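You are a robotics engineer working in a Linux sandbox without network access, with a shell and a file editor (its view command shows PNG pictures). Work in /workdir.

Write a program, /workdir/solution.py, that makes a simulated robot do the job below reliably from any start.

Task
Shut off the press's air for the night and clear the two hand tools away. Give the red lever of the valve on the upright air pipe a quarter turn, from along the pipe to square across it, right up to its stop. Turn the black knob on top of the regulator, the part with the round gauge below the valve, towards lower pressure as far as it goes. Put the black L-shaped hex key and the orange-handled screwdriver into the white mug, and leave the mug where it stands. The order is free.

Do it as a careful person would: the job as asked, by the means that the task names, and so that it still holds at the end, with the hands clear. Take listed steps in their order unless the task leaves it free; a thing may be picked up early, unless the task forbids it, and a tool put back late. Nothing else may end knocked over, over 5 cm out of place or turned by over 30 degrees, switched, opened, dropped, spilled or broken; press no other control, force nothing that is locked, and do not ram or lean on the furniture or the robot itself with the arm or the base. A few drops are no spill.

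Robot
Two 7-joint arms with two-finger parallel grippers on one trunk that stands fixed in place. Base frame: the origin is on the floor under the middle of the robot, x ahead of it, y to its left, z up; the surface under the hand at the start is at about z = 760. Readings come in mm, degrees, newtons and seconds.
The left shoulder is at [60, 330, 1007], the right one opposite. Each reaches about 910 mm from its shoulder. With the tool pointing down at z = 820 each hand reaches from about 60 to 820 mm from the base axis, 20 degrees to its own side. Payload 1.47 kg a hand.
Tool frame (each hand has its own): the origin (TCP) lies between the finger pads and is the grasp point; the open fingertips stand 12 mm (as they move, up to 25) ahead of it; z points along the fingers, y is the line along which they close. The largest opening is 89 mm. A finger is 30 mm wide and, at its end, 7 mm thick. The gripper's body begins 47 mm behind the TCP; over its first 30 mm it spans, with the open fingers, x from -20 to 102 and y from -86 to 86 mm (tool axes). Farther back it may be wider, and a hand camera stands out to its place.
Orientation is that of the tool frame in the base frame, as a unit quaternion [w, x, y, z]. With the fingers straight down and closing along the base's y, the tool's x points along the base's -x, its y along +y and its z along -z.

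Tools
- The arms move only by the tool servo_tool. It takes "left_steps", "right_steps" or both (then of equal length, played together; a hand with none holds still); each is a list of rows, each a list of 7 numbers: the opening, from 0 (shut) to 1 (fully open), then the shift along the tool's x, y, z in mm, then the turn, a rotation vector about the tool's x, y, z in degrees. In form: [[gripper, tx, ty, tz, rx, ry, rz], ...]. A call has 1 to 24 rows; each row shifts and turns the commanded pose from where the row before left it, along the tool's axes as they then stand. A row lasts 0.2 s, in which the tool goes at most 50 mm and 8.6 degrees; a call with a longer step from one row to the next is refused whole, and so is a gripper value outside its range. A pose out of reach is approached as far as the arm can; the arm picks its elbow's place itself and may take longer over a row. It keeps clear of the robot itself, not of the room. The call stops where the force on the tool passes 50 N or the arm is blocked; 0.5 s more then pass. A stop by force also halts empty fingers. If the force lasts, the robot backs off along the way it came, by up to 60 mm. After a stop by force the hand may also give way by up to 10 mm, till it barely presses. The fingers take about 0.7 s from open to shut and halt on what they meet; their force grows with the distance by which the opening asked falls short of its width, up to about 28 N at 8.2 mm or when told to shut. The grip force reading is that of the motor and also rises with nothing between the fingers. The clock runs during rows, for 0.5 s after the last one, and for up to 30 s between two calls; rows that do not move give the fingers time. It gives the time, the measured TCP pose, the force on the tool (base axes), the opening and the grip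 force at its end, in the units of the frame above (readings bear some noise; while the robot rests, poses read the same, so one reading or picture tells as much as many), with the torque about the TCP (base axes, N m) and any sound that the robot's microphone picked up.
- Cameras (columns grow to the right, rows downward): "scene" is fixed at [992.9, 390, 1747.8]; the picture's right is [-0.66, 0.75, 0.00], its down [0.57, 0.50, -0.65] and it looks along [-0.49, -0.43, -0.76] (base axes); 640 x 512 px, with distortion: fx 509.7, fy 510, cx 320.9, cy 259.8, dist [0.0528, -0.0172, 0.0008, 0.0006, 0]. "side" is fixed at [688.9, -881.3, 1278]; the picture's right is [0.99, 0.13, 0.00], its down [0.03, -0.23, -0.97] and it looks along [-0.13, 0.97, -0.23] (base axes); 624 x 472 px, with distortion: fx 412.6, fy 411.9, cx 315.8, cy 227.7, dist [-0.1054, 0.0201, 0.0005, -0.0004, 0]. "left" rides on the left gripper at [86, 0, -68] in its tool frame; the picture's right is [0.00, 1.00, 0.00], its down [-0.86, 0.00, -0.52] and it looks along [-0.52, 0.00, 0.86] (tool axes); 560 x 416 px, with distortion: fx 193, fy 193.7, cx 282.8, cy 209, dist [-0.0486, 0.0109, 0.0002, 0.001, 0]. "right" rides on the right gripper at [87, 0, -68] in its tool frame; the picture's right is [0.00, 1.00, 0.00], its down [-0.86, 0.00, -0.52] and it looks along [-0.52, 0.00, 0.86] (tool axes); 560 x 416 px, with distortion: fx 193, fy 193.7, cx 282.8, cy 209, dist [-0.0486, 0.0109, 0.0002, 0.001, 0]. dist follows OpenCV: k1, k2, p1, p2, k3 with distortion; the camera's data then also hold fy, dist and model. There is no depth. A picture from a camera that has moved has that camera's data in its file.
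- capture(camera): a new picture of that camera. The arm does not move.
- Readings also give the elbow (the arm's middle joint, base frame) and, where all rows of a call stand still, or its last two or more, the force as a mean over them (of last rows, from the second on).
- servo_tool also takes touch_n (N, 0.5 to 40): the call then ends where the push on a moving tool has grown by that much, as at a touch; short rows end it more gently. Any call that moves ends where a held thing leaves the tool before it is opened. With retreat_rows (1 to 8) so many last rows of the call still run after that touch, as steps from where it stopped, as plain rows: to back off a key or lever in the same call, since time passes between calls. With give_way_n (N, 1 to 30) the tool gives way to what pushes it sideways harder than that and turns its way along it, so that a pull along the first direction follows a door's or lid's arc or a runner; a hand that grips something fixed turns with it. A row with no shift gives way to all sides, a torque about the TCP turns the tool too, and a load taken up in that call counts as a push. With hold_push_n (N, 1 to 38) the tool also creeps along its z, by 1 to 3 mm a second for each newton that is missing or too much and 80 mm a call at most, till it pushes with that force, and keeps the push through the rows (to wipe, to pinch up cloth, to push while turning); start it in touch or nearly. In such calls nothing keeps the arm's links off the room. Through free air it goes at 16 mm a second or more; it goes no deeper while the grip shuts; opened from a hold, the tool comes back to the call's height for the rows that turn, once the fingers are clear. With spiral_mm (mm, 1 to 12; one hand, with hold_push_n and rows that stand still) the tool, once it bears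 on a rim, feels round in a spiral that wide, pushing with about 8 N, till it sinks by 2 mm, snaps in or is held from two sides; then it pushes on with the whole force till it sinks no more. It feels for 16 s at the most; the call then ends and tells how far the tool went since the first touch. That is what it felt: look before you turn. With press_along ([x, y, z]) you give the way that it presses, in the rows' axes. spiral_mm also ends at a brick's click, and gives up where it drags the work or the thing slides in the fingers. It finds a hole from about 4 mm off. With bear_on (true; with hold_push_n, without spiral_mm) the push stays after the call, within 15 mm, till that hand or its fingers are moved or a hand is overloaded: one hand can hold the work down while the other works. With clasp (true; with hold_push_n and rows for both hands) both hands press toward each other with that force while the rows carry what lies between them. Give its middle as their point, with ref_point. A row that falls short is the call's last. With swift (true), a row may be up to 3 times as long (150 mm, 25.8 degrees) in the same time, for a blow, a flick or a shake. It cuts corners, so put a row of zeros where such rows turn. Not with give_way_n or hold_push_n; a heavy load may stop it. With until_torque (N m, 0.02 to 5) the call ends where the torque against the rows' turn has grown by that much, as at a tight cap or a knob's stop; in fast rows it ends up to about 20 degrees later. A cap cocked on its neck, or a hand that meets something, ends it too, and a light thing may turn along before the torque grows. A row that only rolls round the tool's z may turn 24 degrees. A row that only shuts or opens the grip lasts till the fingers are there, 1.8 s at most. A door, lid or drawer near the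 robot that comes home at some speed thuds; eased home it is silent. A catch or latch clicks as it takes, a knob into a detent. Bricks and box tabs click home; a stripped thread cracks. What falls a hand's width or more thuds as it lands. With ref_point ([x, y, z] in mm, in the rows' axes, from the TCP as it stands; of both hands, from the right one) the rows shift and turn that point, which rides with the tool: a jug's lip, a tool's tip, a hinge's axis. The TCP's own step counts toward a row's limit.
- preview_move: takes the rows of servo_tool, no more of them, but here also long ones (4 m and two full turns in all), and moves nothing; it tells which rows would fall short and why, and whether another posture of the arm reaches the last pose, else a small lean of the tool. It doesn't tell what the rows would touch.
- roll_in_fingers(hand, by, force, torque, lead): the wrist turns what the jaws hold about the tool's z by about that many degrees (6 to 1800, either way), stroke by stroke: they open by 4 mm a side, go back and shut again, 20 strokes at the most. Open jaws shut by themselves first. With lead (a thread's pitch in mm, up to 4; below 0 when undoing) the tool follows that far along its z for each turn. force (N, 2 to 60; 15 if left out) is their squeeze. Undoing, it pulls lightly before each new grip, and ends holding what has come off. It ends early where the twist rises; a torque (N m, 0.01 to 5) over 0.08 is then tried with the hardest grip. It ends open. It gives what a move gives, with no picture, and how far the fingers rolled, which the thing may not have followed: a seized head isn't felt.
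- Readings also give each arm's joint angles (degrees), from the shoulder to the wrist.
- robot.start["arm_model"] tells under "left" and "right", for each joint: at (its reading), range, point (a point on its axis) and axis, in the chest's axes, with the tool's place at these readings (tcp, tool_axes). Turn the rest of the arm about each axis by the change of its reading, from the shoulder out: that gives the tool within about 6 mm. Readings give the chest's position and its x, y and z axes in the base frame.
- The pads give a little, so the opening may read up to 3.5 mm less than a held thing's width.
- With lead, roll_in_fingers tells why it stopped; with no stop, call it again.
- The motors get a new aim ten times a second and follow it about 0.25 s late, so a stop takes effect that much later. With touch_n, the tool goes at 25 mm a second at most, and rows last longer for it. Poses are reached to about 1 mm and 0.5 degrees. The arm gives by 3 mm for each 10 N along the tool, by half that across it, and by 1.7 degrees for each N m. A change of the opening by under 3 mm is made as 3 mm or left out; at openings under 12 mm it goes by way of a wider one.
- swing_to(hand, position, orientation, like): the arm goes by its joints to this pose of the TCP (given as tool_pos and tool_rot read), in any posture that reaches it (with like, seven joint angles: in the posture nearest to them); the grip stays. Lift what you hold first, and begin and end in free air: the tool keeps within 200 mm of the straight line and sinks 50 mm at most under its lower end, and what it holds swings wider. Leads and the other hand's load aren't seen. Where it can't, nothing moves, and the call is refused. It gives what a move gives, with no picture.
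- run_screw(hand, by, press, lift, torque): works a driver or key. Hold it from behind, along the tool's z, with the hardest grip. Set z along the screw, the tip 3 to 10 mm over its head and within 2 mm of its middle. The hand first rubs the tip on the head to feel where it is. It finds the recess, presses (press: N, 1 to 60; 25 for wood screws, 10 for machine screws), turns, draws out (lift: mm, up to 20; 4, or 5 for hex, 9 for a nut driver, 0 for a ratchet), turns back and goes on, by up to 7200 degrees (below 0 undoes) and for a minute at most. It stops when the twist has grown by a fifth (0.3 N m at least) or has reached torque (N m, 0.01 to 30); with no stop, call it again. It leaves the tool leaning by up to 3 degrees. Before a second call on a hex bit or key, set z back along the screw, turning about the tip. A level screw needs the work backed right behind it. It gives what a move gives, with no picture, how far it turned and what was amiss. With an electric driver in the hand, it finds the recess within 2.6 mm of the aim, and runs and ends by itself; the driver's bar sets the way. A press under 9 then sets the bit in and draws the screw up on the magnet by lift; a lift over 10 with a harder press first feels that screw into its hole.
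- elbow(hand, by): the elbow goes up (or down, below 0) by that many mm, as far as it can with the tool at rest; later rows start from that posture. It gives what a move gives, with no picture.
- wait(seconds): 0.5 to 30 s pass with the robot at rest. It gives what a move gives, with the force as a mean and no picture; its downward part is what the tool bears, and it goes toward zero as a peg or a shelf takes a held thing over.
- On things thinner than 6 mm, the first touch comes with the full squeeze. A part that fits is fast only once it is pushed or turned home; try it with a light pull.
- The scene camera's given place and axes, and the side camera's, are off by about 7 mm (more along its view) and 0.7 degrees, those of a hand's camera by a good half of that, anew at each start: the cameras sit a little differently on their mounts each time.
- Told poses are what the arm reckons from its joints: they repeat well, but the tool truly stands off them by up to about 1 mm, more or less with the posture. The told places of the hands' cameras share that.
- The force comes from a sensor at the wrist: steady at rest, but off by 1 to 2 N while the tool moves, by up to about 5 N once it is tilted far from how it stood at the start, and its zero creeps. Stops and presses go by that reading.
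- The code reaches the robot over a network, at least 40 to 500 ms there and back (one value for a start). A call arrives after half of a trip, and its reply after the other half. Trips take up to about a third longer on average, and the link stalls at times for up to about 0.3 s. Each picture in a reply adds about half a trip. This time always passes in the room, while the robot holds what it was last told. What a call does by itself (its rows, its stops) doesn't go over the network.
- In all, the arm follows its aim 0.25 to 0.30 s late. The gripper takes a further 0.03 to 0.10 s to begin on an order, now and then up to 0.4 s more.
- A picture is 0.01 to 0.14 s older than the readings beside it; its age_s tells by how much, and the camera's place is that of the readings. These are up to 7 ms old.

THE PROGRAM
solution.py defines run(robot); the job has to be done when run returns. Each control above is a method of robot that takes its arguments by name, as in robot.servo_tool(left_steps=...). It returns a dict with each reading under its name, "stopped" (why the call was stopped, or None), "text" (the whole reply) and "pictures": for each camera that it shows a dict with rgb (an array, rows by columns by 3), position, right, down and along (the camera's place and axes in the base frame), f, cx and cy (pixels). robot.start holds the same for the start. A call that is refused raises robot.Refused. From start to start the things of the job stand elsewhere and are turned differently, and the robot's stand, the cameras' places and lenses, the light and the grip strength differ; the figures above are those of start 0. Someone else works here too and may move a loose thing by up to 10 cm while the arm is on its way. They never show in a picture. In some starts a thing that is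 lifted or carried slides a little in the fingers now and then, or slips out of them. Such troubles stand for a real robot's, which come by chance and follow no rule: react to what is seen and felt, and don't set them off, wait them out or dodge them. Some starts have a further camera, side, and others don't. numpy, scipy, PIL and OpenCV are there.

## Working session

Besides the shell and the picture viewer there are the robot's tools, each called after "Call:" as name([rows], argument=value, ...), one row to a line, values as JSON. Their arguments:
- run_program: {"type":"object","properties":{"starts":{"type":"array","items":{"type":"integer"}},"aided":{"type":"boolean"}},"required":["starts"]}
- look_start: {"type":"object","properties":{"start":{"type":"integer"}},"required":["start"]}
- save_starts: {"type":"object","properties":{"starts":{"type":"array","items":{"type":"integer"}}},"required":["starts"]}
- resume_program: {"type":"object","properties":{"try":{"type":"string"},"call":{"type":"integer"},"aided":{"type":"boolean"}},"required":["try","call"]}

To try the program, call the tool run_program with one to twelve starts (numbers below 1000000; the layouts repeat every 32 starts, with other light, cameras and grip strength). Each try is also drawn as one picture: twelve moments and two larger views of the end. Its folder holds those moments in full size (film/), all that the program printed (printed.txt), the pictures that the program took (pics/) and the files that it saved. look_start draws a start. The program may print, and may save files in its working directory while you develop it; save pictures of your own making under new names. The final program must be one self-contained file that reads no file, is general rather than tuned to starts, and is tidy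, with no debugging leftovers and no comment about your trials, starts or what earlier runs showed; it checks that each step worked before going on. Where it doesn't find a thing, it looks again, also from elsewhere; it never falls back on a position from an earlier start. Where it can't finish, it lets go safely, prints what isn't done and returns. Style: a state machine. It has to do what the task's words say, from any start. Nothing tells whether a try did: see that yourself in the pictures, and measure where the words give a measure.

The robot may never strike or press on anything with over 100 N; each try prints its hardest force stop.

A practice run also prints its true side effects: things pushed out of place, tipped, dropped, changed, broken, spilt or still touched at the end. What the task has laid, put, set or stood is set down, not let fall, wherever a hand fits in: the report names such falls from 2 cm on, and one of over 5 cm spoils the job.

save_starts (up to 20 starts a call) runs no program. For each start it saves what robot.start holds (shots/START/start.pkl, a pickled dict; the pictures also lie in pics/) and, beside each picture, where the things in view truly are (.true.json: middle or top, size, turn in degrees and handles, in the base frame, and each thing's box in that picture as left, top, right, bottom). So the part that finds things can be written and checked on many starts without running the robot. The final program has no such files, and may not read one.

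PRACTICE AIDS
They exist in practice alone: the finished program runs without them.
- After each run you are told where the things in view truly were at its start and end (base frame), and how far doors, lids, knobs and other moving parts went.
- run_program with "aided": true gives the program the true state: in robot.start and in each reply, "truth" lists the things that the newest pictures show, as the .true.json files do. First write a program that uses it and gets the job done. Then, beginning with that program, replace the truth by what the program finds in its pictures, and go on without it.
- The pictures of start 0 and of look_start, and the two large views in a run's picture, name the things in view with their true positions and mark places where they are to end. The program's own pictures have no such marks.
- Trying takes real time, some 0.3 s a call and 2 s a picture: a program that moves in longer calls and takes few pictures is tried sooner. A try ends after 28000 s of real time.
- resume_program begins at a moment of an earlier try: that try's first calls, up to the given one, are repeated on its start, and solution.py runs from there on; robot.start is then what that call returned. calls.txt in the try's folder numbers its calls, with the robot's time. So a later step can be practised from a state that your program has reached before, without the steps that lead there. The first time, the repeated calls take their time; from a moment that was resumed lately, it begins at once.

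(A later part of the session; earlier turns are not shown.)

```bash
cd /workdir; cat > tab.py <<'E'
import pickle,json,glob,numpy as np,sys,os
for i in sorted(int(x) for x in os.listdir('shots')):
    s=pickle.load(open(f'shots/{i}/start.pkl','rb'))
    T={}
    for f in glob.glob(f'shots/{i}/pics/*.true.json'):
        for t in json.load(open(f))['things']: T[t['name']]=t
    print(i,list(s['pictures']),s['left_tool_pos'],s['right_tool_pos'],s['chest position'],s['pictures']['scene']['position'])
    for n,t in T.items():
        print('    ',n,{k:v for k,v in t.items() if k not in('name','box','moves','tilt')})
E
python3 tab.py | cut -c1-230
```

```text
0 ['scene', 'right', 'left', 'side'] [282.1, 152.2, 1305.0] [308.9, -84.7, 1305.3] [-0.0, 0.1, 1007.0] [ 992.9  390.  1747.8]
     red air valve {'centre': [821.0, 50.0, 1179.0], 'handles': [[821.0, 50.0, 1195.0]], 'axis': [-1.0, 0.0, 0.0], 'pivot': [821.0, 50.0, 1125.0], 'now': 0.0, 'shut_open': [90.0, 0.0]}
     pressure knob {'centre': [850.0, -45.0, 971.0], 'handles': [[850.0, -45.0, 973.0]], 'axis': [0.0, 0.0, -1.0], 'pivot': [850.0, -45.0, 956.0], 'now': 200.0, 'shut_open': [0.0, 320.0]}
     hex key {'centre': [715.0, 158.0, 762.0], 'size': [95.0, 36.0, 5.0], 'yaw': -12.0, 'foot_top_z': [760.0, 765.0], 'handles': [[703.0, 145.0, 762.0]]}
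     mug {'centre': [473.0, 50.0, 807.0], 'size': [116.0, 78.0, 95.0], 'yaw': 166.0, 'foot_top_z': [760.0, 855.0], 'handles': [[420.0, 63.0, 815.0]]}
     cross screwdriver {'centre': [581.0, -139.0, 775.0], 'size': [204.0, 34.0, 31.0], 'yaw': 55.0, 'foot_top_z': [760.0, 791.0], 'handles': [[549.0, -186.0, 775.0]]}
1 ['scene', 'right', 'left', 'side'] [300.7, 110.3, 1304.9] [288.8, -138.8, 1305.0] [-0.1, 0.0, 1007.0] [ 405.1 -844.  1557. ]
     red air valve {'centre': [821.0, 50.0, 1179.0], 'handles': [[821.0, 50.0, 1195.0]], 'axis': [-1.0, 0.0, 0.0], 'pivot': [821.0, 50.0, 1125.0], 'now': 0.0, 'shut_open': [90.0, 0.0]}
     pressure knob {'centre': [850.0, -45.0, 971.0], 'handles': [[850.0, -45.0, 973.0]], 'axis': [0.0, 0.0, -1.0], 'pivot': [850.0, -45.0, 956.0], 'now': 200.0, 'shut_open': [0.0, 320.0]}
     hex key {'centre': [553.0, 134.0, 762.0], 'size': [95.0, 36.0, 5.0], 'yaw': 70.0, 'foot_top_z': [760.0, 765.0], 'handles': [[564.0, 120.0, 762.0]]}
     mug {'centre': [379.0, -103.0, 807.0], 'size': [116.0, 78.0, 95.0], 'yaw': -153.0, 'foot_top_z': [760.0, 855.0], 'handles': [[331.0, -128.0, 815.0]]}
     cross screwdriver {'centre': [676.0, -200.0, 775.0], 'size': [204.0, 34.0, 31.0], 'yaw': -40.0, 'foot_top_z': [760.0, 791.0], 'handles': [[632.0, -164.0, 775.0]]}
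2 ['scene', 'right', 'left', 'side'] [242.0, 209.7, 1345.1] [314.9, -60.6, 1304.9] [-0.1, 0.2, 1007.0] [1147.6   22.1 1800.6]
     red air valve {'centre': [871.0, 200.0, 1179.0], 'handles': [[871.0, 200.0, 1195.0]], 'axis': [-1.0, 0.0, 0.0], 'pivot': [871.0, 200.0, 1125.0], 'now': 0.0, 'shut_open': [90.0, 0.0]}
     pressure knob {'centre': [900.0, 105.0, 971.0], 'handles': [[900.0, 105.0, 973.0]], 'axis': [0.0, 0.0, -1.0], 'pivot': [900.0, 105.0, 956.0], 'now': 200.0, 'shut_open': [0.0, 320.0]}
     hex key {'centre': [808.0, 79.0, 762.0], 'size': [95.0, 36.0, 5.0], 'yaw': -82.0, 'foot_top_z': [760.0, 765.0], 'handles': [[792.0, 86.0, 762.0]]}
     mug {'centre': [353.0, 142.0, 807.0], 'size': [116.0, 78.0, 95.0], 'yaw': -61.0, 'foot_top_z': [760.0, 855.0], 'handles': [[379.0, 96.0, 815.0]]}
     cross screwdriver {'centre': [669.0, 43.0, 775.0], 'size': [204.0, 34.0, 31.0], 'yaw': 17.0, 'foot_top_z': [760.0, 791.0], 'handles': [[615.0, 26.0, 775.0]]}
3 ['scene', 'right', 'left', 'side'] [292.9, 129.3, 1305.1] [295.4, -123.9, 1304.6] [0.3, 0.1, 1007.0] [1041.7  384.6 1686.6]
     red air valve {'centre': [821.0, 50.0, 1179.0], 'handles': [[821.0, 50.0, 1195.0]], 'axis': [-1.0, 0.0, 0.0], 'pivot': [821.0, 50.0, 1125.0], 'now': 0.0, 'shut_open': [90.0, 0.0]}
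     pressure knob {'centre': [850.0, -45.0, 971.0], 'handles': [[850.0, -45.0, 973.0]], 'axis': [0.0, 0.0, -1.0], 'pivot': [850.0, -45.0, 956.0], 'now': 200.0, 'shut_open': [0.0, 320.0]}
     hex key {'centre': [652.0, 10.0, 762.0], 'size': [95.0, 36.0, 5.0], 'yaw': -175.0, 'foot_top_z': [760.0, 765.0], 'handles': [[660.0, 26.0, 762.0]]}
     mug {'centre': [448.0, 3.0, 807.0], 'size': [116.0, 78.0, 95.0], 'yaw': 45.0, 'foot_top_z': [760.0, 855.0], 'handles': [[486.0, 40.0, 815.0]]}
     cross screwdriver {'centre': [436.0, -329.0, 775.0], 'size': [204.0, 34.0, 31.0], 'yaw': -87.0, 'foot_top_z': [760.0, 791.0], 'handles': [[433.0, -273.0, 775.0]]}
4 ['scene', 'right', 'left', 'side'] [299.8, 112.9, 1305.4] [290.5, -135.2, 1304.9] [0.1, 0.0, 1007.0] [ 562.9 -881.7 1670.5]
     red air valve {'centre': [821.0, 50.0, 1179.0], 'handles': [[821.0, 50.0, 1195.0]], 'axis': [-1.0, 0.0, 0.0], 'pivot': [821.0, 50.0, 1125.0], 'now': 0.0, 'shut_open': [90.0, 0.0]}
     pressure knob {'centre': [850.0, -45.0, 971.0], 'handles': [[850.0, -45.0, 973.0]], 'axis': [0.0, 0.0, -1.0], 'pivot': [850.0, -45.0, 956.0], 'now': 200.0, 'shut_open': [0.0, 320.0]}
     hex key {'centre': [543.0, -243.0, 762.0], 'size': [95.0, 36.0, 5.0], 'yaw': -93.0, 'foot_top_z': [760.0, 765.0], 'handles': [[528.0, -233.0, 762.0]]}
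     mug {'centre': [324.0, -34.0, 807.0], 'size': [116.0, 78.0, 95.0], 'yaw': 96.0, 'foot_top_z': [760.0, 855.0], 'handles': [[319.0, 19.0, 815.0]]}
     cross screwdriver {'centre': [365.0, -251.0, 775.0], 'size': [204.0, 34.0, 31.0], 'yaw': 54.0, 'foot_top_z': [760.0, 791.0], 'handles': [[332.0, -297.0, 775.0]]}
5 ['scene', 'right', 'left', 'side'] [298.1, 502.3, 1304.6] [263.0, -184.0, 1304.8] [-0.0, 0.1, 1006.9] [ 497.7 -737.6 1586.1]
     red air valve {'centre': [821.0, 50.0, 1179.0], 'handles': [[821.0, 50.0, 1195.0]], 'axis': [-1.0, 0.0, 0.0], 'pivot': [821.0, 50.0, 1125.0], 'now': 0.0, 'shut_open': [90.0, 0.0]}
     pressure knob {'centre': [850.0, -45.0, 971.0], 'handles': [[850.0, -45.0, 973.0]], 'axis': [0.0, 0.0, -1.0], 'pivot': [850.0, -45.0, 956.0], 'now': 200.0, 'shut_open': [0.0, 320.0]}
     hex key {'centre': [630.0, -200.0, 762.0], 'size': [95.0, 36.0, 5.0], 'yaw': 53.0, 'foot_top_z': [760.0, 765.0], 'handles': [[636.0, -217.0, 762.0]]}
     mug {'centre': [353.0, -268.0, 807.0], 'size': [116.0, 78.0, 95.0], 'yaw': -142.0, 'foot_top_z': [760.0, 855.0], 'handles': [[311.0, -301.0, 815.0]]}
     cross screwdriver {'centre': [543.0, -183.0, 775.0], 'size': [204.0, 34.0, 31.0], 'yaw': -94.0, 'foot_top_z': [760.0, 791.0], 'handles': [[547.0, -127.0, 775.0]]}
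6 ['scene', 'right', 'left', 'side'] [310.9, 74.6, 1305.1] [273.5, -167.1, 1305.1] [0.0, -0.1, 1007.1] [ 616.8  646.2 1616.7]
     red air valve {'centre': [871.0, -100.0, 1179.0], 'handles': [[871.0, -100.0, 1195.0]], 'axis': [-1.0, 0.0, 0.0], 'pivot': [871.0, -100.0, 1125.0], 'now': 0.0, 'shut_open': [90.0, 0.0]}
     pressure knob {'centre': [900.0, -195.0, 971.0], 'handles': [[900.0, -195.0, 973.0]], 'axis': [0.0, 0.0, -1.0], 'pivot': [900.0, -195.0, 956.0], 'now': 200.0, 'shut_open': [0.0, 320.0]}
     hex key {'centre': [683.0, -63.0, 762.0], 'size': [95.0, 36.0, 5.0], 'yaw': 157.0, 'foot_top_z': [760.0, 765.0], 'handles': [[698.0, -53.0, 762.0]]}
     mug {'centre': [422.0, -22.0, 807.0], 'size': [116.0, 78.0, 95.0], 'yaw': 100.0, 'foot_top_z': [760.0, 855.0], 'handles': [[413.0, 30.0, 815.0]]}
     cross screwdriver {'centre': [607.0, -231.0, 775.0], 'size': [204.0, 34.0, 31.0], 'yaw': -149.0, 'foot_top_z': [760.0, 791.0], 'handles': [[656.0, -202.0, 775.0]]}
7 ['scene', 'right', 'left', 'side'] [287.6, 140.0, 1305.3] [296.7, -120.7, 1305.1] [-0.1, 0.1, 1007.0] [ 637.   727.5 1641.8]
     red air valve {'centre': [821.0, 50.0, 1179.0], 'handles': [[821.0, 50.0, 1195.0]], 'axis': [-1.0, 0.0, 0.0], 'pivot': [821.0, 50.0, 1125.0], 'now': 0.0, 'shut_open': [90.0, 0.0]}
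     pressure knob {'centre': [850.0, -45.0, 971.0], 'handles': [[850.0, -45.0, 973.0]], 'axis': [0.0, 0.0, -1.0], 'pivot': [850.0, -45.0, 956.0], 'now': 200.0, 'shut_open': [0.0, 320.0]}
     hex key {'centre': [638.0, 146.0, 762.0], 'size': [95.0, 36.0, 5.0], 'yaw': -84.0, 'foot_top_z': [760.0, 765.0], 'handles': [[622.0, 154.0, 762.0]]}
     mug {'centre': [355.0, 69.0, 807.0], 'size': [116.0, 78.0, 95.0], 'yaw': -99.0, 'foot_top_z': [760.0, 855.0], 'handles': [[347.0, 16.0, 815.0]]}
     cross screwdriver {'centre': [554.0, -146.0, 775.0], 'size': [204.0, 34.0, 31.0], 'yaw': 37.0, 'foot_top_z': [760.0, 791.0], 'handles': [[509.0, -180.0, 775.0]]}
8 ['scene', 'right', 'left', 'side'] [267.9, 175.4, 1304.0] [315.4, -57.3, 1304.8] [0.0, 0.1, 1007.0] [ 381.7  743.1 1777.3]
     red air valve {'centre': [871.0, 200.0, 1179.0], 'handles': [[871.0, 200.0, 1195.0]], 'axis': [-1.0, 0.0, 0.0], 'pivot': [871.0, 200.0, 1125.0], 'now': 0.0, 'shut_open': [90.0, 0.0]}
     pressure knob {'centre': [900.0, 105.0, 971.0], 'handles': [[900.0, 105.0, 973.0]], 'axis': [0.0, 0.0, -1.0], 'pivot': [900.0, 105.0, 956.0], 'now': 200.0, 'shut_open': [0.0, 320.0]}
     hex key {'centre': [599.0, 146.0, 762.0], 'size': [95.0, 36.0, 5.0], 'yaw': -106.0, 'foot_top_z': [760.0, 765.0], 'handles': [[587.0, 159.0, 762.0]]}
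     mug {'centre': [336.0, 241.0, 807.0], 'size': [116.0, 78.0, 95.0], 'yaw': 85.0, 'foot_top_z': [760.0, 855.0], 'handles': [[341.0, 294.0, 815.0]]}
     cross screwdriver {'centre': [480.0, -130.0, 775.0], 'size': [204.0, 34.0, 31.0], 'yaw': 41.0, 'foot_top_z': [760.0, 791.0], 'handles': [[438.0, -167.0, 775.0]]}
9 ['scene', 'right', 'left', 'side'] [302.2, 496.2, 1304.4] [272.8, -168.1, 1338.6] [-0.1, -0.2, 1007.1] [1176.8 -183.2 1819.8]
     red air valve {'centre': [821.0, 50.0, 1179.0], 'handles': [[821.0, 50.0, 1195.0]], 'axis': [-1.0, 0.0, 0.0], 'pivot': [821.0, 50.0, 1125.0], 'now': 0.0, 'shut_open': [90.0, 0.0]}
     pressure knob {'centre': [850.0, -45.0, 971.0], 'handles': [[850.0, -45.0, 973.0]], 'axis': [0.0, 0.0, -1.0], 'pivot': [850.0, -45.0, 956.0], 'now': 200.0, 'shut_open': [0.0, 320.0]}
     hex key {'centre': [505.0, -280.0, 762.0], 'size': [95.0, 36.0, 5.0], 'yaw': -51.0, 'foot_top_z': [760.0, 765.0], 'handles': [[487.0, -282.0, 762.0]]}
     mug {'centre': [301.0, -140.0, 807.0], 'size': [116.0, 78.0, 95.0], 'yaw': -96.0, 'foot_top_z': [760.0, 855.0], 'handles': [[295.0, -193.0, 815.0]]}
     cross screwdriver {'centre': [405.0, -403.0, 775.0], 'size': [204.0, 34.0, 31.0], 'yaw': 91.0, 'foot_top_z': [760.0, 791.0], 'handles': [[406.0, -460.0, 775.0]]}
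10 ['scene', 'right', 'left', 'side'] [191.5, 256.6, 1343.6] [327.0, -329.8, 1229.7] [0.1, 0.1, 1007.0] [ 710.2 -506.1 1776.9]
     red air valve {'centre': [757.0, 474.0, 1179.0], 'handles': [[757.0, 474.0, 1195.0]], 'axis': [-0.71, -0.71, 0.0], 'pivot': [757.0, 474.0, 1125.0], 'now': 0.0, 'shut_open': [90.0, 0.0]}
     pressure knob {'centre': [845.0, 428.0, 971.0], 'handles': [[845.0, 428.0, 973.0]], 'axis': [0.0, 0.0, -1.0], 'pivot': [845.0, 428.0, 956.0], 'now': 200.0, 'shut_open': [0.0, 320.0]}
     hex key {'centre': [647.0, 149.0, 762.0], 'size': [95.0, 36.0, 5.0], 'yaw': 115.0, 'foot_top_z': [760.0, 765.0], 'handles': [[665.0, 147.0, 762.0]]}
     mug {'centre': [316.0, 147.0, 807.0], 'size': [116.0, 78.0, 95.0], 'yaw': -103.0, 'foot_top_z': [760.0, 855.0], 'handles': [[304.0, 95.0, 815.0]]}
     cross screwdriver {'centre': [470.0, 186.0, 775.0], 'size': [204.0, 34.0, 31.0], 'yaw': -53.0, 'foot_top_z': [760.0, 791.0], 'handles': [[436.0, 231.0, 775.0]]}
11 ['scene', 'right', 'left', 'side'] [253.0, 195.9, 1304.8] [317.9, -40.0, 1304.7] [0.1, 0.0, 1006.8] [ 969.1  523.5 1841.4]
     red air valve {'centre': [821.0, 250.0, 1179.0], 'handles': [[821.0, 250.0, 1195.0]], 'axis': [-1.0, 0.0, 0.0], 'pivot': [821.0, 250.0, 1125.0], 'now': 0.0, 'shut_open': [90.0, 0.0]}
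     pressure knob {'centre': [850.0, 155.0, 971.0], 'handles': [[850.0, 155.0, 973.0]], 'axis': [0.0, 0.0, -1.0], 'pivot': [850.0, 155.0, 956.0], 'now': 200.0, 'shut_open': [0.0, 320.0]}
     hex key {'centre': [689.0, -53.0, 762.0], 'size': [95.0, 36.0, 5.0], 'yaw': -167.0, 'foot_top_z': [760.0, 765.0], 'handles': [[695.0, -36.0, 762.0]]}
     mug {'centre': [271.0, 169.0, 807.0], 'size': [116.0, 78.0, 95.0], 'yaw': -135.0, 'foot_top_z': [760.0, 855.0], 'handles': [[234.0, 131.0, 815.0]]}
     cross screwdriver {'centre': [806.0, 12.0, 775.0], 'size': [204.0, 34.0, 31.0], 'yaw': 105.0, 'foot_top_z': [760.0, 791.0], 'handles': [[821.0, -43.0, 775.0]]}
12 ['scene', 'right', 'left', 'side'] [241.7, 210.7, 1304.9] [315.2, -54.1, 1305.1] [0.2, -0.0, 1006.9] [ 280.5  626.6 1897.2]
     red air valve {'centre': [821.0, 250.0, 1179.0], 'handles': [[821.0, 250.0, 1195.0]], 'axis': [-1.0, 0.0, 0.0], 'pivot': [821.0, 250.0, 1125.0], 'now': 0.0, 'shut_open': [90.0, 0.0]}
     pressure knob {'centre': [850.0, 155.0, 971.0], 'handles': [[850.0, 155.0, 973.0]], 'axis': [0.0, 0.0, -1.0], 'pivot': [850.0, 155.0, 956.0], 'now': 200.0, 'shut_open': [0.0, 320.0]}
     hex key {'centre': [752.0, 36.0, 762.0], 'size': [95.0, 36.0, 5.0], 'yaw': -174.0, 'foot_top_z': [760.0, 765.0], 'handles': [[760.0, 52.0, 762.0]]}
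     mug {'centre': [283.0, 291.0, 807.0], 'size': [116.0, 78.0, 95.0], 'yaw': 164.0, 'foot_top_z': [760.0, 855.0], 'handles': [[231.0, 306.0, 815.0]]}
     cross screwdriver {'centre': [449.0, -124.0, 775.0], 'size': [204.0, 34.0, 31.0], 'yaw': -1.0, 'foot_top_z': [760.0, 791.0], 'handles': [[392.0, -123.0, 775.0]]}
13 ['scene', 'right', 'left', 'side'] [304.8, 100.2, 1304.7] [277.4, -160.6, 1304.5] [0.0, -0.0, 1006.8] [ 561.9  636.6 1738.1]
     red air valve {'centre': [821.0, 50.0, 1179.0], 'handles': [[821.0, 50.0, 1195.0]], 'axis': [-1.0, 0.0, 0.0], 'pivot': [821.0, 50.0, 1125.0], 'now': 0.0, 'shut_open': [90.0, 0.0]}
     pressure knob {'centre': [850.0, -45.0, 971.0], 'handles': [[850.0, -45.0, 973.0]], 'axis': [0.0, 0.0, -1.0], 'pivot': [850.0, -45.0, 956.0], 'now': 200.0, 'shut_open': [0.0, 320.0]}
     hex key {'centre': [661.0, -28.0, 762.0], 'size': [95.0, 36.0, 5.0], 'yaw': 156.0, 'foot_top_z': [760.0, 765.0], 'handles': [[676.0, -18.0, 762.0]]}
     mug {'centre': [315.0, -184.0, 807.0], 'size': [116.0, 78.0, 95.0], 'yaw': -108.0, 'foot_top_z': [760.0, 855.0], 'handles': [[299.0, -235.0, 815.0]]}
     cross screwdriver {'centre': [499.0, -1.0, 775.0], 'size': [204.0, 34.0, 31.0], 'yaw': 84.0, 'foot_top_z': [760.0, 791.0], 'handles': [[493.0, -57.0, 775.0]]}
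14 ['scene', 'right', 'left', 'side'] [292.3, 130.6, 1305.1] [298.5, -115.7, 1305.1] [-0.0, -0.1, 1007.2] [1111.1 -158.3 1792.5]
     red air valve {'centre': [821.0, 50.0, 1179.0], 'handles': [[821.0, 50.0, 1195.0]], 'axis': [-1.0, 0.0, 0.0], 'pivot': [821.0, 50.0, 1125.0], 'now': 0.0, 'shut_open': [90.0, 0.0]}
     pressure knob {'centre': [850.0, -45.0, 971.0], 'handles': [[850.0, -45.0, 973.0]], 'axis': [0.0, 0.0, -1.0], 'pivot': [850.0, -45.0, 956.0], 'now': 200.0, 'shut_open': [0.0, 320.0]}
     hex key {'centre': [614.0, -150.0, 762.0], 'size': [95.0, 36.0, 5.0], 'yaw': 155.0, 'foot_top_z': [760.0, 765.0], 'handles': [[629.0, -140.0, 762.0]]}
     mug {'centre': [441.0, 80.0, 807.0], 'size': [116.0, 78.0, 95.0], 'yaw': -172.0, 'foot_top_z': [760.0, 855.0], 'handles': [[388.0, 72.0, 815.0]]}
     cross screwdriver {'centre': [275.0, -130.0, 775.0], 'size': [204.0, 34.0, 31.0], 'yaw': -57.0, 'foot_top_z': [760.0, 791.0], 'handles': [[244.0, -83.0, 775.0]]}
15 ['scene', 'right', 'left', 'side'] [271.0, 170.7, 1305.2] [297.4, -121.2, 1304.2] [-0.1, 0.2, 1007.1] [ 177.1 -530.1 1895. ]
     red air valve {'centre': [821.0, 100.0, 1179.0], 'handles': [[821.0, 100.0, 1195.0]], 'axis': [-1.0, 0.0, 0.0], 'pivot': [821.0, 100.0, 1125.0], 'now': 0.0, 'shut_open': [90.0, 0.0]}
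     pressure knob {'centre': [850.0, 5.0, 971.0], 'handles': [[850.0, 5.0, 973.0]], 'axis': [0.0, 0.0, -1.0], 'pivot': [850.0, 5.0, 956.0], 'now': 200.0, 'shut_open': [0.0, 320.0]}
< truncated lines 94-101 >
...centre': [335.0, 306.0, 807.0], 'size': [116.0, 78.0, 95.0], 'yaw': 39.0, 'foot_top_z': [760.0, 855.0], 'handles': [[376.0, 340.0, 815.0]]}
     cross screwdriver {'centre': [496.0, 209.0, 775.0], 'size': [204.0, 34.0, 31.0], 'yaw': 115.0, 'foot_top_z': [760.0, 791.0], 'handles': [[520.0, 158.0, 775.0]]}
17 ['scene', 'right', 'left', 'side'] [218.1, 234.4, 1342.8] [318.2, -32.6, 1304.5] [-0.0, -0.0, 1007.0] [1017.8 -733.6 1928.6]
     red air valve {'centre': [871.0, 300.0, 1179.0], 'handles': [[871.0, 300.0, 1195.0]], 'axis': [-1.0, 0.0, 0.0], 'pivot': [871.0, 300.0, 1125.0], 'now': 0.0, 'shut_open': [90.0, 0.0]}
     pressure knob {'centre': [900.0, 205.0, 971.0], 'handles': [[900.0, 205.0, 973.0]], 'axis': [0.0, 0.0, -1.0], 'pivot': [900.0, 205.0, 956.0], 'now': 200.0, 'shut_open': [0.0, 320.0]}
     hex key {'centre': [901.0, 136.0, 762.0], 'size': [95.0, 36.0, 5.0], 'yaw': -141.0, 'foot_top_z': [760.0, 765.0], 'handles': [[899.0, 154.0, 762.0]]}
     mug {'centre': [467.0, 247.0, 807.0], 'size': [116.0, 78.0, 95.0], 'yaw': 17.0, 'foot_top_z': [760.0, 855.0], 'handles': [[518.0, 263.0, 815.0]]}
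     cross screwdriver {'centre': [629.0, 216.0, 775.0], 'size': [204.0, 34.0, 31.0], 'yaw': -53.0, 'foot_top_z': [760.0, 791.0], 'handles': [[595.0, 261.0, 775.0]]}
18 ['scene', 'right', 'left', 'side'] [295.2, 125.7, 1304.9] [293.3, -128.7, 1305.1] [-0.1, 0.1, 1007.0] [ 774.9  593.3 1803.3]
     red air valve {'centre': [871.0, 100.0, 1179.0], 'handles': [[871.0, 100.0, 1195.0]], 'axis': [-1.0, 0.0, 0.0], 'pivot': [871.0, 100.0, 1125.0], 'now': 0.0, 'shut_open': [90.0, 0.0]}
     pressure knob {'centre': [900.0, 5.0, 971.0], 'handles': [[900.0, 5.0, 973.0]], 'axis': [0.0, 0.0, -1.0], 'pivot': [900.0, 5.0, 956.0], 'now': 200.0, 'shut_open': [0.0, 320.0]}
     hex key {'centre': [768.0, -167.0, 762.0], 'size': [95.0, 36.0, 5.0], 'yaw': 30.0, 'foot_top_z': [760.0, 765.0], 'handles': [[767.0, -185.0, 762.0]]}
     mug {'centre': [323.0, 70.0, 807.0], 'size': [116.0, 78.0, 95.0], 'yaw': 37.0, 'foot_top_z': [760.0, 855.0], 'handles': [[366.0, 102.0, 815.0]]}
     cross screwdriver {'centre': [421.0, -137.0, 775.0], 'size': [204.0, 34.0, 31.0], 'yaw': 29.0, 'foot_top_z': [760.0, 791.0], 'handles': [[372.0, -165.0, 775.0]]}
19 ['scene', 'right', 'left', 'side'] [297.8, 117.0, 1305.1] [291.6, -133.1, 1304.8] [-0.1, -0.1, 1006.9] [ 498.2 -962.9 1618.8]
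     red air valve {'centre': [821.0, 50.0, 1179.0], 'handles': [[821.0, 50.0, 1195.0]], 'axis': [-1.0, 0.0, 0.0], 'pivot': [821.0, 50.0, 1125.0], 'now': 0.0, 'shut_open': [90.0, 0.0]}
     pressure knob {'centre': [850.0, -45.0, 971.0], 'handles': [[850.0, -45.0, 973.0]], 'axis': [0.0, 0.0, -1.0], 'pivot': [850.0, -45.0, 956.0], 'now': 200.0, 'shut_open': [0.0, 320.0]}
     hex key {'centre': [520.0, 87.0, 762.0], 'size': [95.0, 36.0, 5.0], 'yaw': 126.0, 'foot_top_z': [760.0, 765.0], 'handles': [[538.0, 88.0, 762.0]]}
     mug {'centre': [337.0, -12.0, 807.0], 'size': [116.0, 78.0, 95.0], 'yaw': 92.0, 'foot_top_z': [760.0, 855.0], 'handles': [[336.0, 41.0, 815.0]]}
     cross screwdriver {'centre': [348.0, -307.0, 775.0], 'size': [204.0, 34.0, 31.0], 'yaw': 96.0, 'foot_top_z': [760.0, 791.0], 'handles': [[354.0, -363.0, 775.0]]}
20 ['scene', 'right', 'left', 'side'] [246.2, 205.0, 1305.1] [319.6, -24.4, 1304.9] [-0.0, -0.0, 1007.1] [ 617.7 1068.5 1922.1]
     red air valve {'centre': [821.0, 250.0, 1179.0], 'handles': [[821.0, 250.0, 1195.0]], 'axis': [-1.0, 0.0, 0.0], 'pivot': [821.0, 250.0, 1125.0], 'now': 0.0, 'shut_open': [90.0, 0.0]}
     pressure knob {'centre': [850.0, 155.0, 971.0], 'handles': [[850.0, 155.0, 973.0]], 'axis': [0.0, 0.0, -1.0], 'pivot': [850.0, 155.0, 956.0], 'now': 200.0, 'shut_open': [0.0, 320.0]}
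     hex key {'centre': [370.0, 230.0, 762.0], 'size': [95.0, 36.0, 5.0], 'yaw': -86.0, 'foot_top_z': [760.0, 765.0], 'handles': [[354.0, 238.0, 762.0]]}
     mug {'centre': [405.0, 91.0, 807.0], 'size': [116.0, 78.0, 95.0], 'yaw': 116.0, 'foot_top_z': [760.0, 855.0], 'handles': [[382.0, 139.0, 815.0]]}
     cross screwdriver {'centre': [471.0, -99.0, 775.0], 'size': [204.0, 34.0, 31.0], 'yaw': 35.0, 'foot_top_z': [760.0, 791.0], 'handles': [[425.0, -131.0, 775.0]]}
21 ['scene', 'right', 'left', 'side'] [296.3, 121.5, 1304.9] [293.3, -127.8, 1326.1] [-0.0, -0.0, 1007.1] [ 995.7  454.1 1675.9]
     red air valve {'centre': [821.0, 50.0, 1179.0], 'handles': [[821.0, 50.0, 1195.0]], 'axis': [-1.0, 0.0, 0.0], 'pivot': [821.0, 50.0, 1125.0], 'now': 0.0, 'shut_open': [90.0, 0.0]}
     pressure knob {'centre': [850.0, -45.0, 971.0], 'handles': [[850.0, -45.0, 973.0]], 'axis': [0.0, 0.0, -1.0], 'pivot': [850.0, -45.0, 956.0], 'now': 200.0, 'shut_open': [0.0, 320.0]}
     hex key {'centre': [767.0, 31.0, 762.0], 'size': [95.0, 36.0, 5.0], 'yaw': 48.0, 'foot_top_z': [760.0, 765.0], 'handles': [[772.0, 14.0, 762.0]]}
     mug {'centre': [373.0, -91.0, 807.0], 'size': [116.0, 78.0, 95.0], 'yaw': 40.0, 'foot_top_z': [760.0, 855.0], 'handles': [[414.0, -56.0, 815.0]]}
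     cross screwdriver {'centre': [531.0, -249.0, 775.0], 'size': [204.0, 34.0, 31.0], 'yaw': -126.0, 'foot_top_z': [760.0, 791.0], 'handles': [[564.0, -203.0, 775.0]]}
22 ['scene', 'right', 'left', 'side'] [308.6, 85.8, 1304.9] [277.8, -159.4, 1304.6] [-0.0, 0.0, 1007.0] [ 234.4  639.7 1616. ]
     red air valve {'centre': [821.0, 50.0, 1179.0], 'handles': [[821.0, 50.0, 1195.0]], 'axis': [-1.0, 0.0, 0.0], 'pivot': [821.0, 50.0, 1125.0], 'now': 0.0, 'shut_open': [90.0, 0.0]}
     pressure knob {'centre': [850.0, -45.0, 971.0], 'handles': [[850.0, -45.0, 973.0]], 'axis': [0.0, 0.0, -1.0], 'pivot': [850.0, -45.0, 956.0], 'now': 200.0, 'shut_open': [0.0, 320.0]}
     hex key {'centre': [503.0, 62.0, 762.0], 'size': [95.0, 36.0, 5.0], 'yaw': -77.0, 'foot_top_z': [760.0, 765.0], 'handles': [[486.0, 68.0, 762.0]]}
     mug {'centre': [444.0, -156.0, 807.0], 'size': [116.0, 78.0, 95.0], 'yaw': -10.0, 'foot_top_z': [760.0, 855.0], 'handles': [[497.0, -165.0, 815.0]]}
     cross screwdriver {'centre': [721.0, -166.0, 775.0], 'size': [204.0, 34.0, 31.0], 'yaw': 51.0, 'foot_top_z': [760.0, 791.0], 'handles': [[685.0, -210.0, 775.0]]}
23 ['scene', 'right', 'left', 'side'] [282.8, 151.7, 1304.3] [295.4, -123.9, 1305.2] [-0.2, 0.0, 1006.9] [ 526.9 -535.7 1858.2]
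     red air valve {'centre': [821.0, 50.0, 1179.0], 'handles': [[821.0, 50.0, 1195.0]], 'axis': [-1.0, 0.0, 0.0], 'pivot': [821.0, 50.0, 1125.0], 'now': 0.0, 'shut_open': [90.0, 0.0]}
     pressure knob {'centre': [850.0, -45.0, 971.0], 'handles': [[850.0, -45.0, 973.0]], 'axis': [0.0, 0.0, -1.0], 'pivot': [850.0, -45.0, 956.0], 'now': 200.0, 'shut_open': [0.0, 320.0]}
     hex key {'centre': [661.0, 161.0, 762.0], 'size': [95.0, 36.0, 5.0], 'yaw': -117.0, 'foot_top_z': [760.0, 765.0], 'handles': [[652.0, 176.0, 762.0]]}
     mug {'centre': [381.0, 12.0, 807.0], 'size': [116.0, 78.0, 95.0], 'yaw': -153.0, 'foot_top_z': [760.0, 855.0], 'handles': [[334.0, -13.0, 815.0]]}
     cross screwdriver {'centre': [748.0, -88.0, 775.0], 'size': [204.0, 34.0, 31.0], 'yaw': -151.0, 'foot_top_z': [760.0, 791.0], 'handles': [[797.0, -60.0, 775.0]]}
24 ['scene', 'right', 'left', 'side'] [262.2, 184.1, 1304.8] [306.3, -93.8, 1304.4] [0.1, -0.1, 1007.0] [ 684.7  814.7 1595.5]
     red air valve {'centre': [821.0, 100.0, 1179.0], 'handles': [[821.0, 100.0, 1195.0]], 'axis': [-1.0, 0.0, 0.0], 'pivot': [821.0, 100.0, 1125.0], 'now': 0.0, 'shut_open': [90.0, 0.0]}
     pressure knob {'centre': [850.0, 5.0, 971.0], 'handles': [[850.0, 5.0, 973.0]], 'axis': [0.0, 0.0, -1.0], 'pivot': [850.0, 5.0, 956.0], 'now': 200.0, 'shut_open': [0.0, 320.0]}
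     hex key {'centre': [546.0, 135.0, 762.0], 'size': [95.0, 36.0, 5.0], 'yaw': 9.0, 'foot_top_z': [760.0, 765.0], 'handles': [[539.0, 118.0, 762.0]]}
     mug {'centre': [369.0, 149.0, 807.0], 'size': [116.0, 78.0, 95.0], 'yaw': 79.0, 'foot_top_z': [760.0, 855.0], 'handles': [[379.0, 202.0, 815.0]]}
     cross screwdriver {'centre': [698.0, 129.0, 775.0], 'size': [204.0, 34.0, 31.0], 'yaw': -39.0, 'foot_top_z': [760.0, 791.0], 'handles': [[654.0, 164.0, 775.0]]}
25 ['scene', 'right', 'left', 'side'] [309.8, 81.1, 1305.1] [285.9, -144.1, 1332.6] [0.0, 0.1, 1007.0] [1006.   306.6 1832.3]
     red air valve {'centre': [871.0, 0.0, 1179.0], 'handles': [[871.0, 0.0, 1195.0]], 'axis': [-1.0, 0.0, 0.0], 'pivot': [871.0, 0.0, 1125.0], 'now': 0.0, 'shut_open': [90.0, 0.0]}
     pressure knob {'centre': [900.0, -95.0, 971.0], 'handles': [[900.0, -95.0, 973.0]], 'axis': [0.0, 0.0, -1.0], 'pivot': [900.0, -95.0, 956.0], 'now': 200.0, 'shut_open': [0.0, 320.0]}
     hex key {'centre': [621.0, -80.0, 762.0], 'size': [95.0, 36.0, 5.0], 'yaw': 109.0, 'foot_top_z': [760.0, 765.0], 'handles': [[638.0, -84.0, 762.0]]}
     mug {'centre': [348.0, -75.0, 807.0], 'size': [116.0, 78.0, 95.0], 'yaw': -32.0, 'foot_top_z': [760.0, 855.0], 'handles': [[394.0, -103.0, 815.0]]}
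     cross screwdriver {'centre': [816.0, -189.0, 775.0], 'size': [204.0, 34.0, 31.0], 'yaw': 53.0, 'foot_top_z': [760.0, 791.0], 'handles': [[782.0, -234.0, 775.0]]}
26 ['scene', 'right', 'left', 'side'] [281.2, 153.9, 1304.9] [311.7, -72.9, 1304.4] [0.0, 0.1, 1007.1] [1311.4  -26.  2132.5]
     red air valve {'centre': [871.0, 200.0, 1179.0], 'handles': [[871.0, 200.0, 1195.0]], 'axis': [-1.0, 0.0, 0.0], 'pivot': [871.0, 200.0, 1125.0], 'now': 0.0, 'shut_open': [90.0, 0.0]}
     pressure knob {'centre': [900.0, 105.0, 971.0], 'handles': [[900.0, 105.0, 973.0]], 'axis': [0.0, 0.0, -1.0], 'pivot': [900.0, 105.0, 956.0], 'now': 200.0, 'shut_open': [0.0, 320.0]}
     hex key {'centre': [608.0, -5.0, 762.0], 'size': [95.0, 36.0, 5.0], 'yaw': 43.0, 'foot_top_z': [760.0, 765.0], 'handles': [[611.0, -23.0, 762.0]]}
     mug {'centre': [400.0, 90.0, 807.0], 'size': [116.0, 78.0, 95.0], 'yaw': -114.0, 'foot_top_z': [760.0, 855.0], 'handles': [[378.0, 41.0, 815.0]]}
     cross screwdriver {'centre': [799.0, 7.0, 775.0], 'size': [204.0, 34.0, 31.0], 'yaw': -36.0, 'foot_top_z': [760.0, 791.0], 'handles': [[753.0, 40.0, 775.0]]}
27 ['scene', 'right', 'left', 'side'] [287.8, 140.1, 1304.9] [294.5, -126.2, 1304.2] [0.0, 0.1, 1007.1] [ 482.6  451.4 1852.3]
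     red air valve {'centre': [821.0, 0.0, 1179.0], 'handles': [[821.0, 0.0, 1195.0]], 'axis': [-1.0, 0.0, 0.0], 'pivot': [821.0, 0.0, 1125.0], 'now': 0.0, 'shut_open': [90.0, 0.0]}
     pressure knob {'centre': [850.0, -95.0, 971.0], 'handles': [[850.0, -95.0, 973.0]], 'axis': [0.0, 0.0, -1.0], 'pivot': [850.0, -95.0, 956.0], 'now': 200.0, 'shut_open': [0.0, 320.0]}
     hex key {'centre': [413.0, -81.0, 762.0], 'size': [95.0, 36.0, 5.0], 'yaw': -19.0, 'foot_top_z': [760.0, 765.0], 'handles': [[399.0, -92.0, 762.0]]}
     mug {'centre': [396.0, 100.0, 807.0], 'size': [116.0, 78.0, 95.0], 'yaw': 24.0, 'foot_top_z': [760.0, 855.0], 'handles': [[445.0, 122.0, 815.0]]}
     cross screwdriver {'centre': [330.0, -255.0, 775.0], 'size': [204.0, 34.0, 31.0], 'yaw': 54.0, 'foot_top_z': [760.0, 791.0], 'handles': [[297.0, -301.0, 775.0]]}
28 ['scene', 'right', 'left', 'side'] [264.0, 180.8, 1333.0] [312.9, -68.0, 1305.1] [-0.0, -0.0, 1007.0] [ 773.2 -531.7 1794.6]
     red air valve {'centre': [871.0, 200.0, 1179.0], 'handles': [[871.0, 200.0, 1195.0]], 'axis': [-1.0, 0.0, 0.0], 'pivot': [871.0, 200.0, 1125.0], 'now': 0.0, 'shut_open': [90.0, 0.0]}
     pressure knob {'centre': [900.0, 105.0, 971.0], 'handles': [[900.0, 105.0, 973.0]], 'axis': [0.0, 0.0, -1.0], 'pivot': [900.0, 105.0, 956.0], 'now': 200.0, 'shut_open': [0.0, 320.0]}
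     hex key {'centre': [799.0, 91.0, 762.0], 'size': [95.0, 36.0, 5.0], 'yaw': -20.0, 'foot_top_z': [760.0, 765.0], 'handles': [[785.0, 80.0, 762.0]]}
     mug {'centre': [460.0, 12.0, 807.0], 'size': [116.0, 78.0, 95.0], 'yaw': 64.0, 'foot_top_z': [760.0, 855.0], 'handles': [[484.0, 60.0, 815.0]]}
     cross screwdriver {'centre': [567.0, -54.0, 775.0], 'size': [204.0, 34.0, 31.0], 'yaw': 80.0, 'foot_top_z': [760.0, 791.0], 'handles': [[558.0, -110.0, 775.0]]}
29 ['scene', 'right', 'left', 'side'] [291.3, 133.9, 1305.0] [306.6, -93.2, 1305.2] [0.2, 0.2, 1006.9] [1212.2  768.2 1788.1]
     red air valve {'centre': [821.0, 50.0, 1179.0], 'handles': [[821.0, 50.0, 1195.0]], 'axis': [-1.0, 0.0, 0.0], 'pivot': [821.0, 50.0, 1125.0], 'now': 0.0, 'shut_open': [90.0, 0.0]}
     pressure knob {'centre': [850.0, -45.0, 971.0], 'handles': [[850.0, -45.0, 973.0]], 'axis': [0.0, 0.0, -1.0], 'pivot': [850.0, -45.0, 956.0], 'now': 200.0, 'shut_open': [0.0, 320.0]}
     hex key {'centre': [475.0, -33.0, 762.0], 'size': [95.0, 36.0, 5.0], 'yaw': 105.0, 'foot_top_z': [760.0, 765.0], 'handles': [[492.0, -38.0, 762.0]]}
     mug {'centre': [282.0, 118.0, 807.0], 'size': [116.0, 78.0, 95.0], 'yaw': 95.0, 'foot_top_z': [760.0, 855.0], 'handles': [[277.0, 171.0, 815.0]]}
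     cross screwdriver {'centre': [389.0, -191.0, 775.0], 'size': [204.0, 34.0, 31.0], 'yaw': -32.0, 'foot_top_z': [760.0, 791.0], 'handles': [[341.0, -161.0, 775.0]]}
30 ['scene', 'right', 'left', 'side'] [274.9, 164.8, 1305.1] [311.2, -76.8, 1304.5] [0.0, -0.2, 1007.0] [ 906.9 -668.9 1610.6]
     red air valve {'centre': [821.0, 150.0, 1179.0], 'handles': [[821.0, 150.0, 1195.0]], 'axis': [-1.0, 0.0, 0.0], 'pivot': [821.0, 150.0, 1125.0], 'now': 0.0, 'shut_open': [90.0, 0.0]}
     pressure knob {'centre': [850.0, 55.0, 971.0], 'handles': [[850.0, 55.0, 973.0]], 'axis': [0.0, 0.0, -1.0], 'pivot': [850.0, 55.0, 956.0], 'now': 200.0, 'shut_open': [0.0, 320.0]}
     hex key {'centre': [803.0, 51.0, 762.0], 'size': [95.0, 36.0, 5.0], 'yaw': -74.0, 'foot_top_z': [760.0, 765.0], 'handles': [[786.0, 56.0, 762.0]]}
     mug {'centre': [299.0, -139.0, 807.0], 'size': [116.0, 78.0, 95.0], 'yaw': -163.0, 'foot_top_z': [760.0, 855.0], 'handles': [[248.0, -155.0, 815.0]]}
     cross screwdriver {'centre': [478.0, -9.0, 775.0], 'size': [204.0, 34.0, 31.0], 'yaw': 122.0, 'foot_top_z': [760.0, 791.0], 'handles': [[508.0, -57.0, 775.0]]}
31 ['scene', 'right', 'left', 'side'] [309.4, 84.3, 1304.8] [258.7, -188.6, 1341.3] [0.1, -0.2, 1007.1] [ 536.   615.7 1692.3]
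     red air valve {'centre': [821.0, 50.0, 1179.0], 'handles': [[821.0, 50.0, 1195.0]], 'axis': [-1.0, 0.0, 0.0], 'pivot': [821.0, 50.0, 1125.0], 'now': 0.0, 'shut_open': [90.0, 0.0]}
     pressure knob {'centre': [850.0, -45.0, 971.0], 'handles': [[850.0, -45.0, 973.0]], 'axis': [0.0, 0.0, -1.0], 'pivot': [850.0, -45.0, 956.0], 'now': 200.0, 'shut_open': [0.0, 320.0]}
     hex key {'centre': [590.0, -324.0, 762.0], 'size': [95.0, 36.0, 5.0], 'yaw': -177.0, 'foot_top_z': [760.0, 765.0], 'handles': [[598.0, -308.0, 762.0]]}
     mug {'centre': [412.0, -273.0, 807.0], 'size': [116.0, 78.0, 95.0], 'yaw': -167.0, 'foot_top_z': [760.0, 855.0], 'handles': [[359.0, -286.0, 815.0]]}
     cross screwdriver {'centre': [723.0, -198.0, 775.0], 'size': [204.0, 34.0, 31.0], 'yaw': -96.0, 'foot_top_z': [760.0, 791.0], 'handles': [[728.0, -142.0, 775.0]]}
```

```bash
cd /workdir; mkdir -p v; python3 -c "
from PIL import Image
for k in range(4):
    im=Image.new('RGB',(640*3,512*3))
    for j in range(9):
        i=k*9+j
        if i<32: im.paste(Image.open(f'shots/{i}/pics/000_scene.png'),(640*(j%3),512*(j//3)))
    im.save(f'v/sc{k}.png')
"
```

```text
(no output)
```

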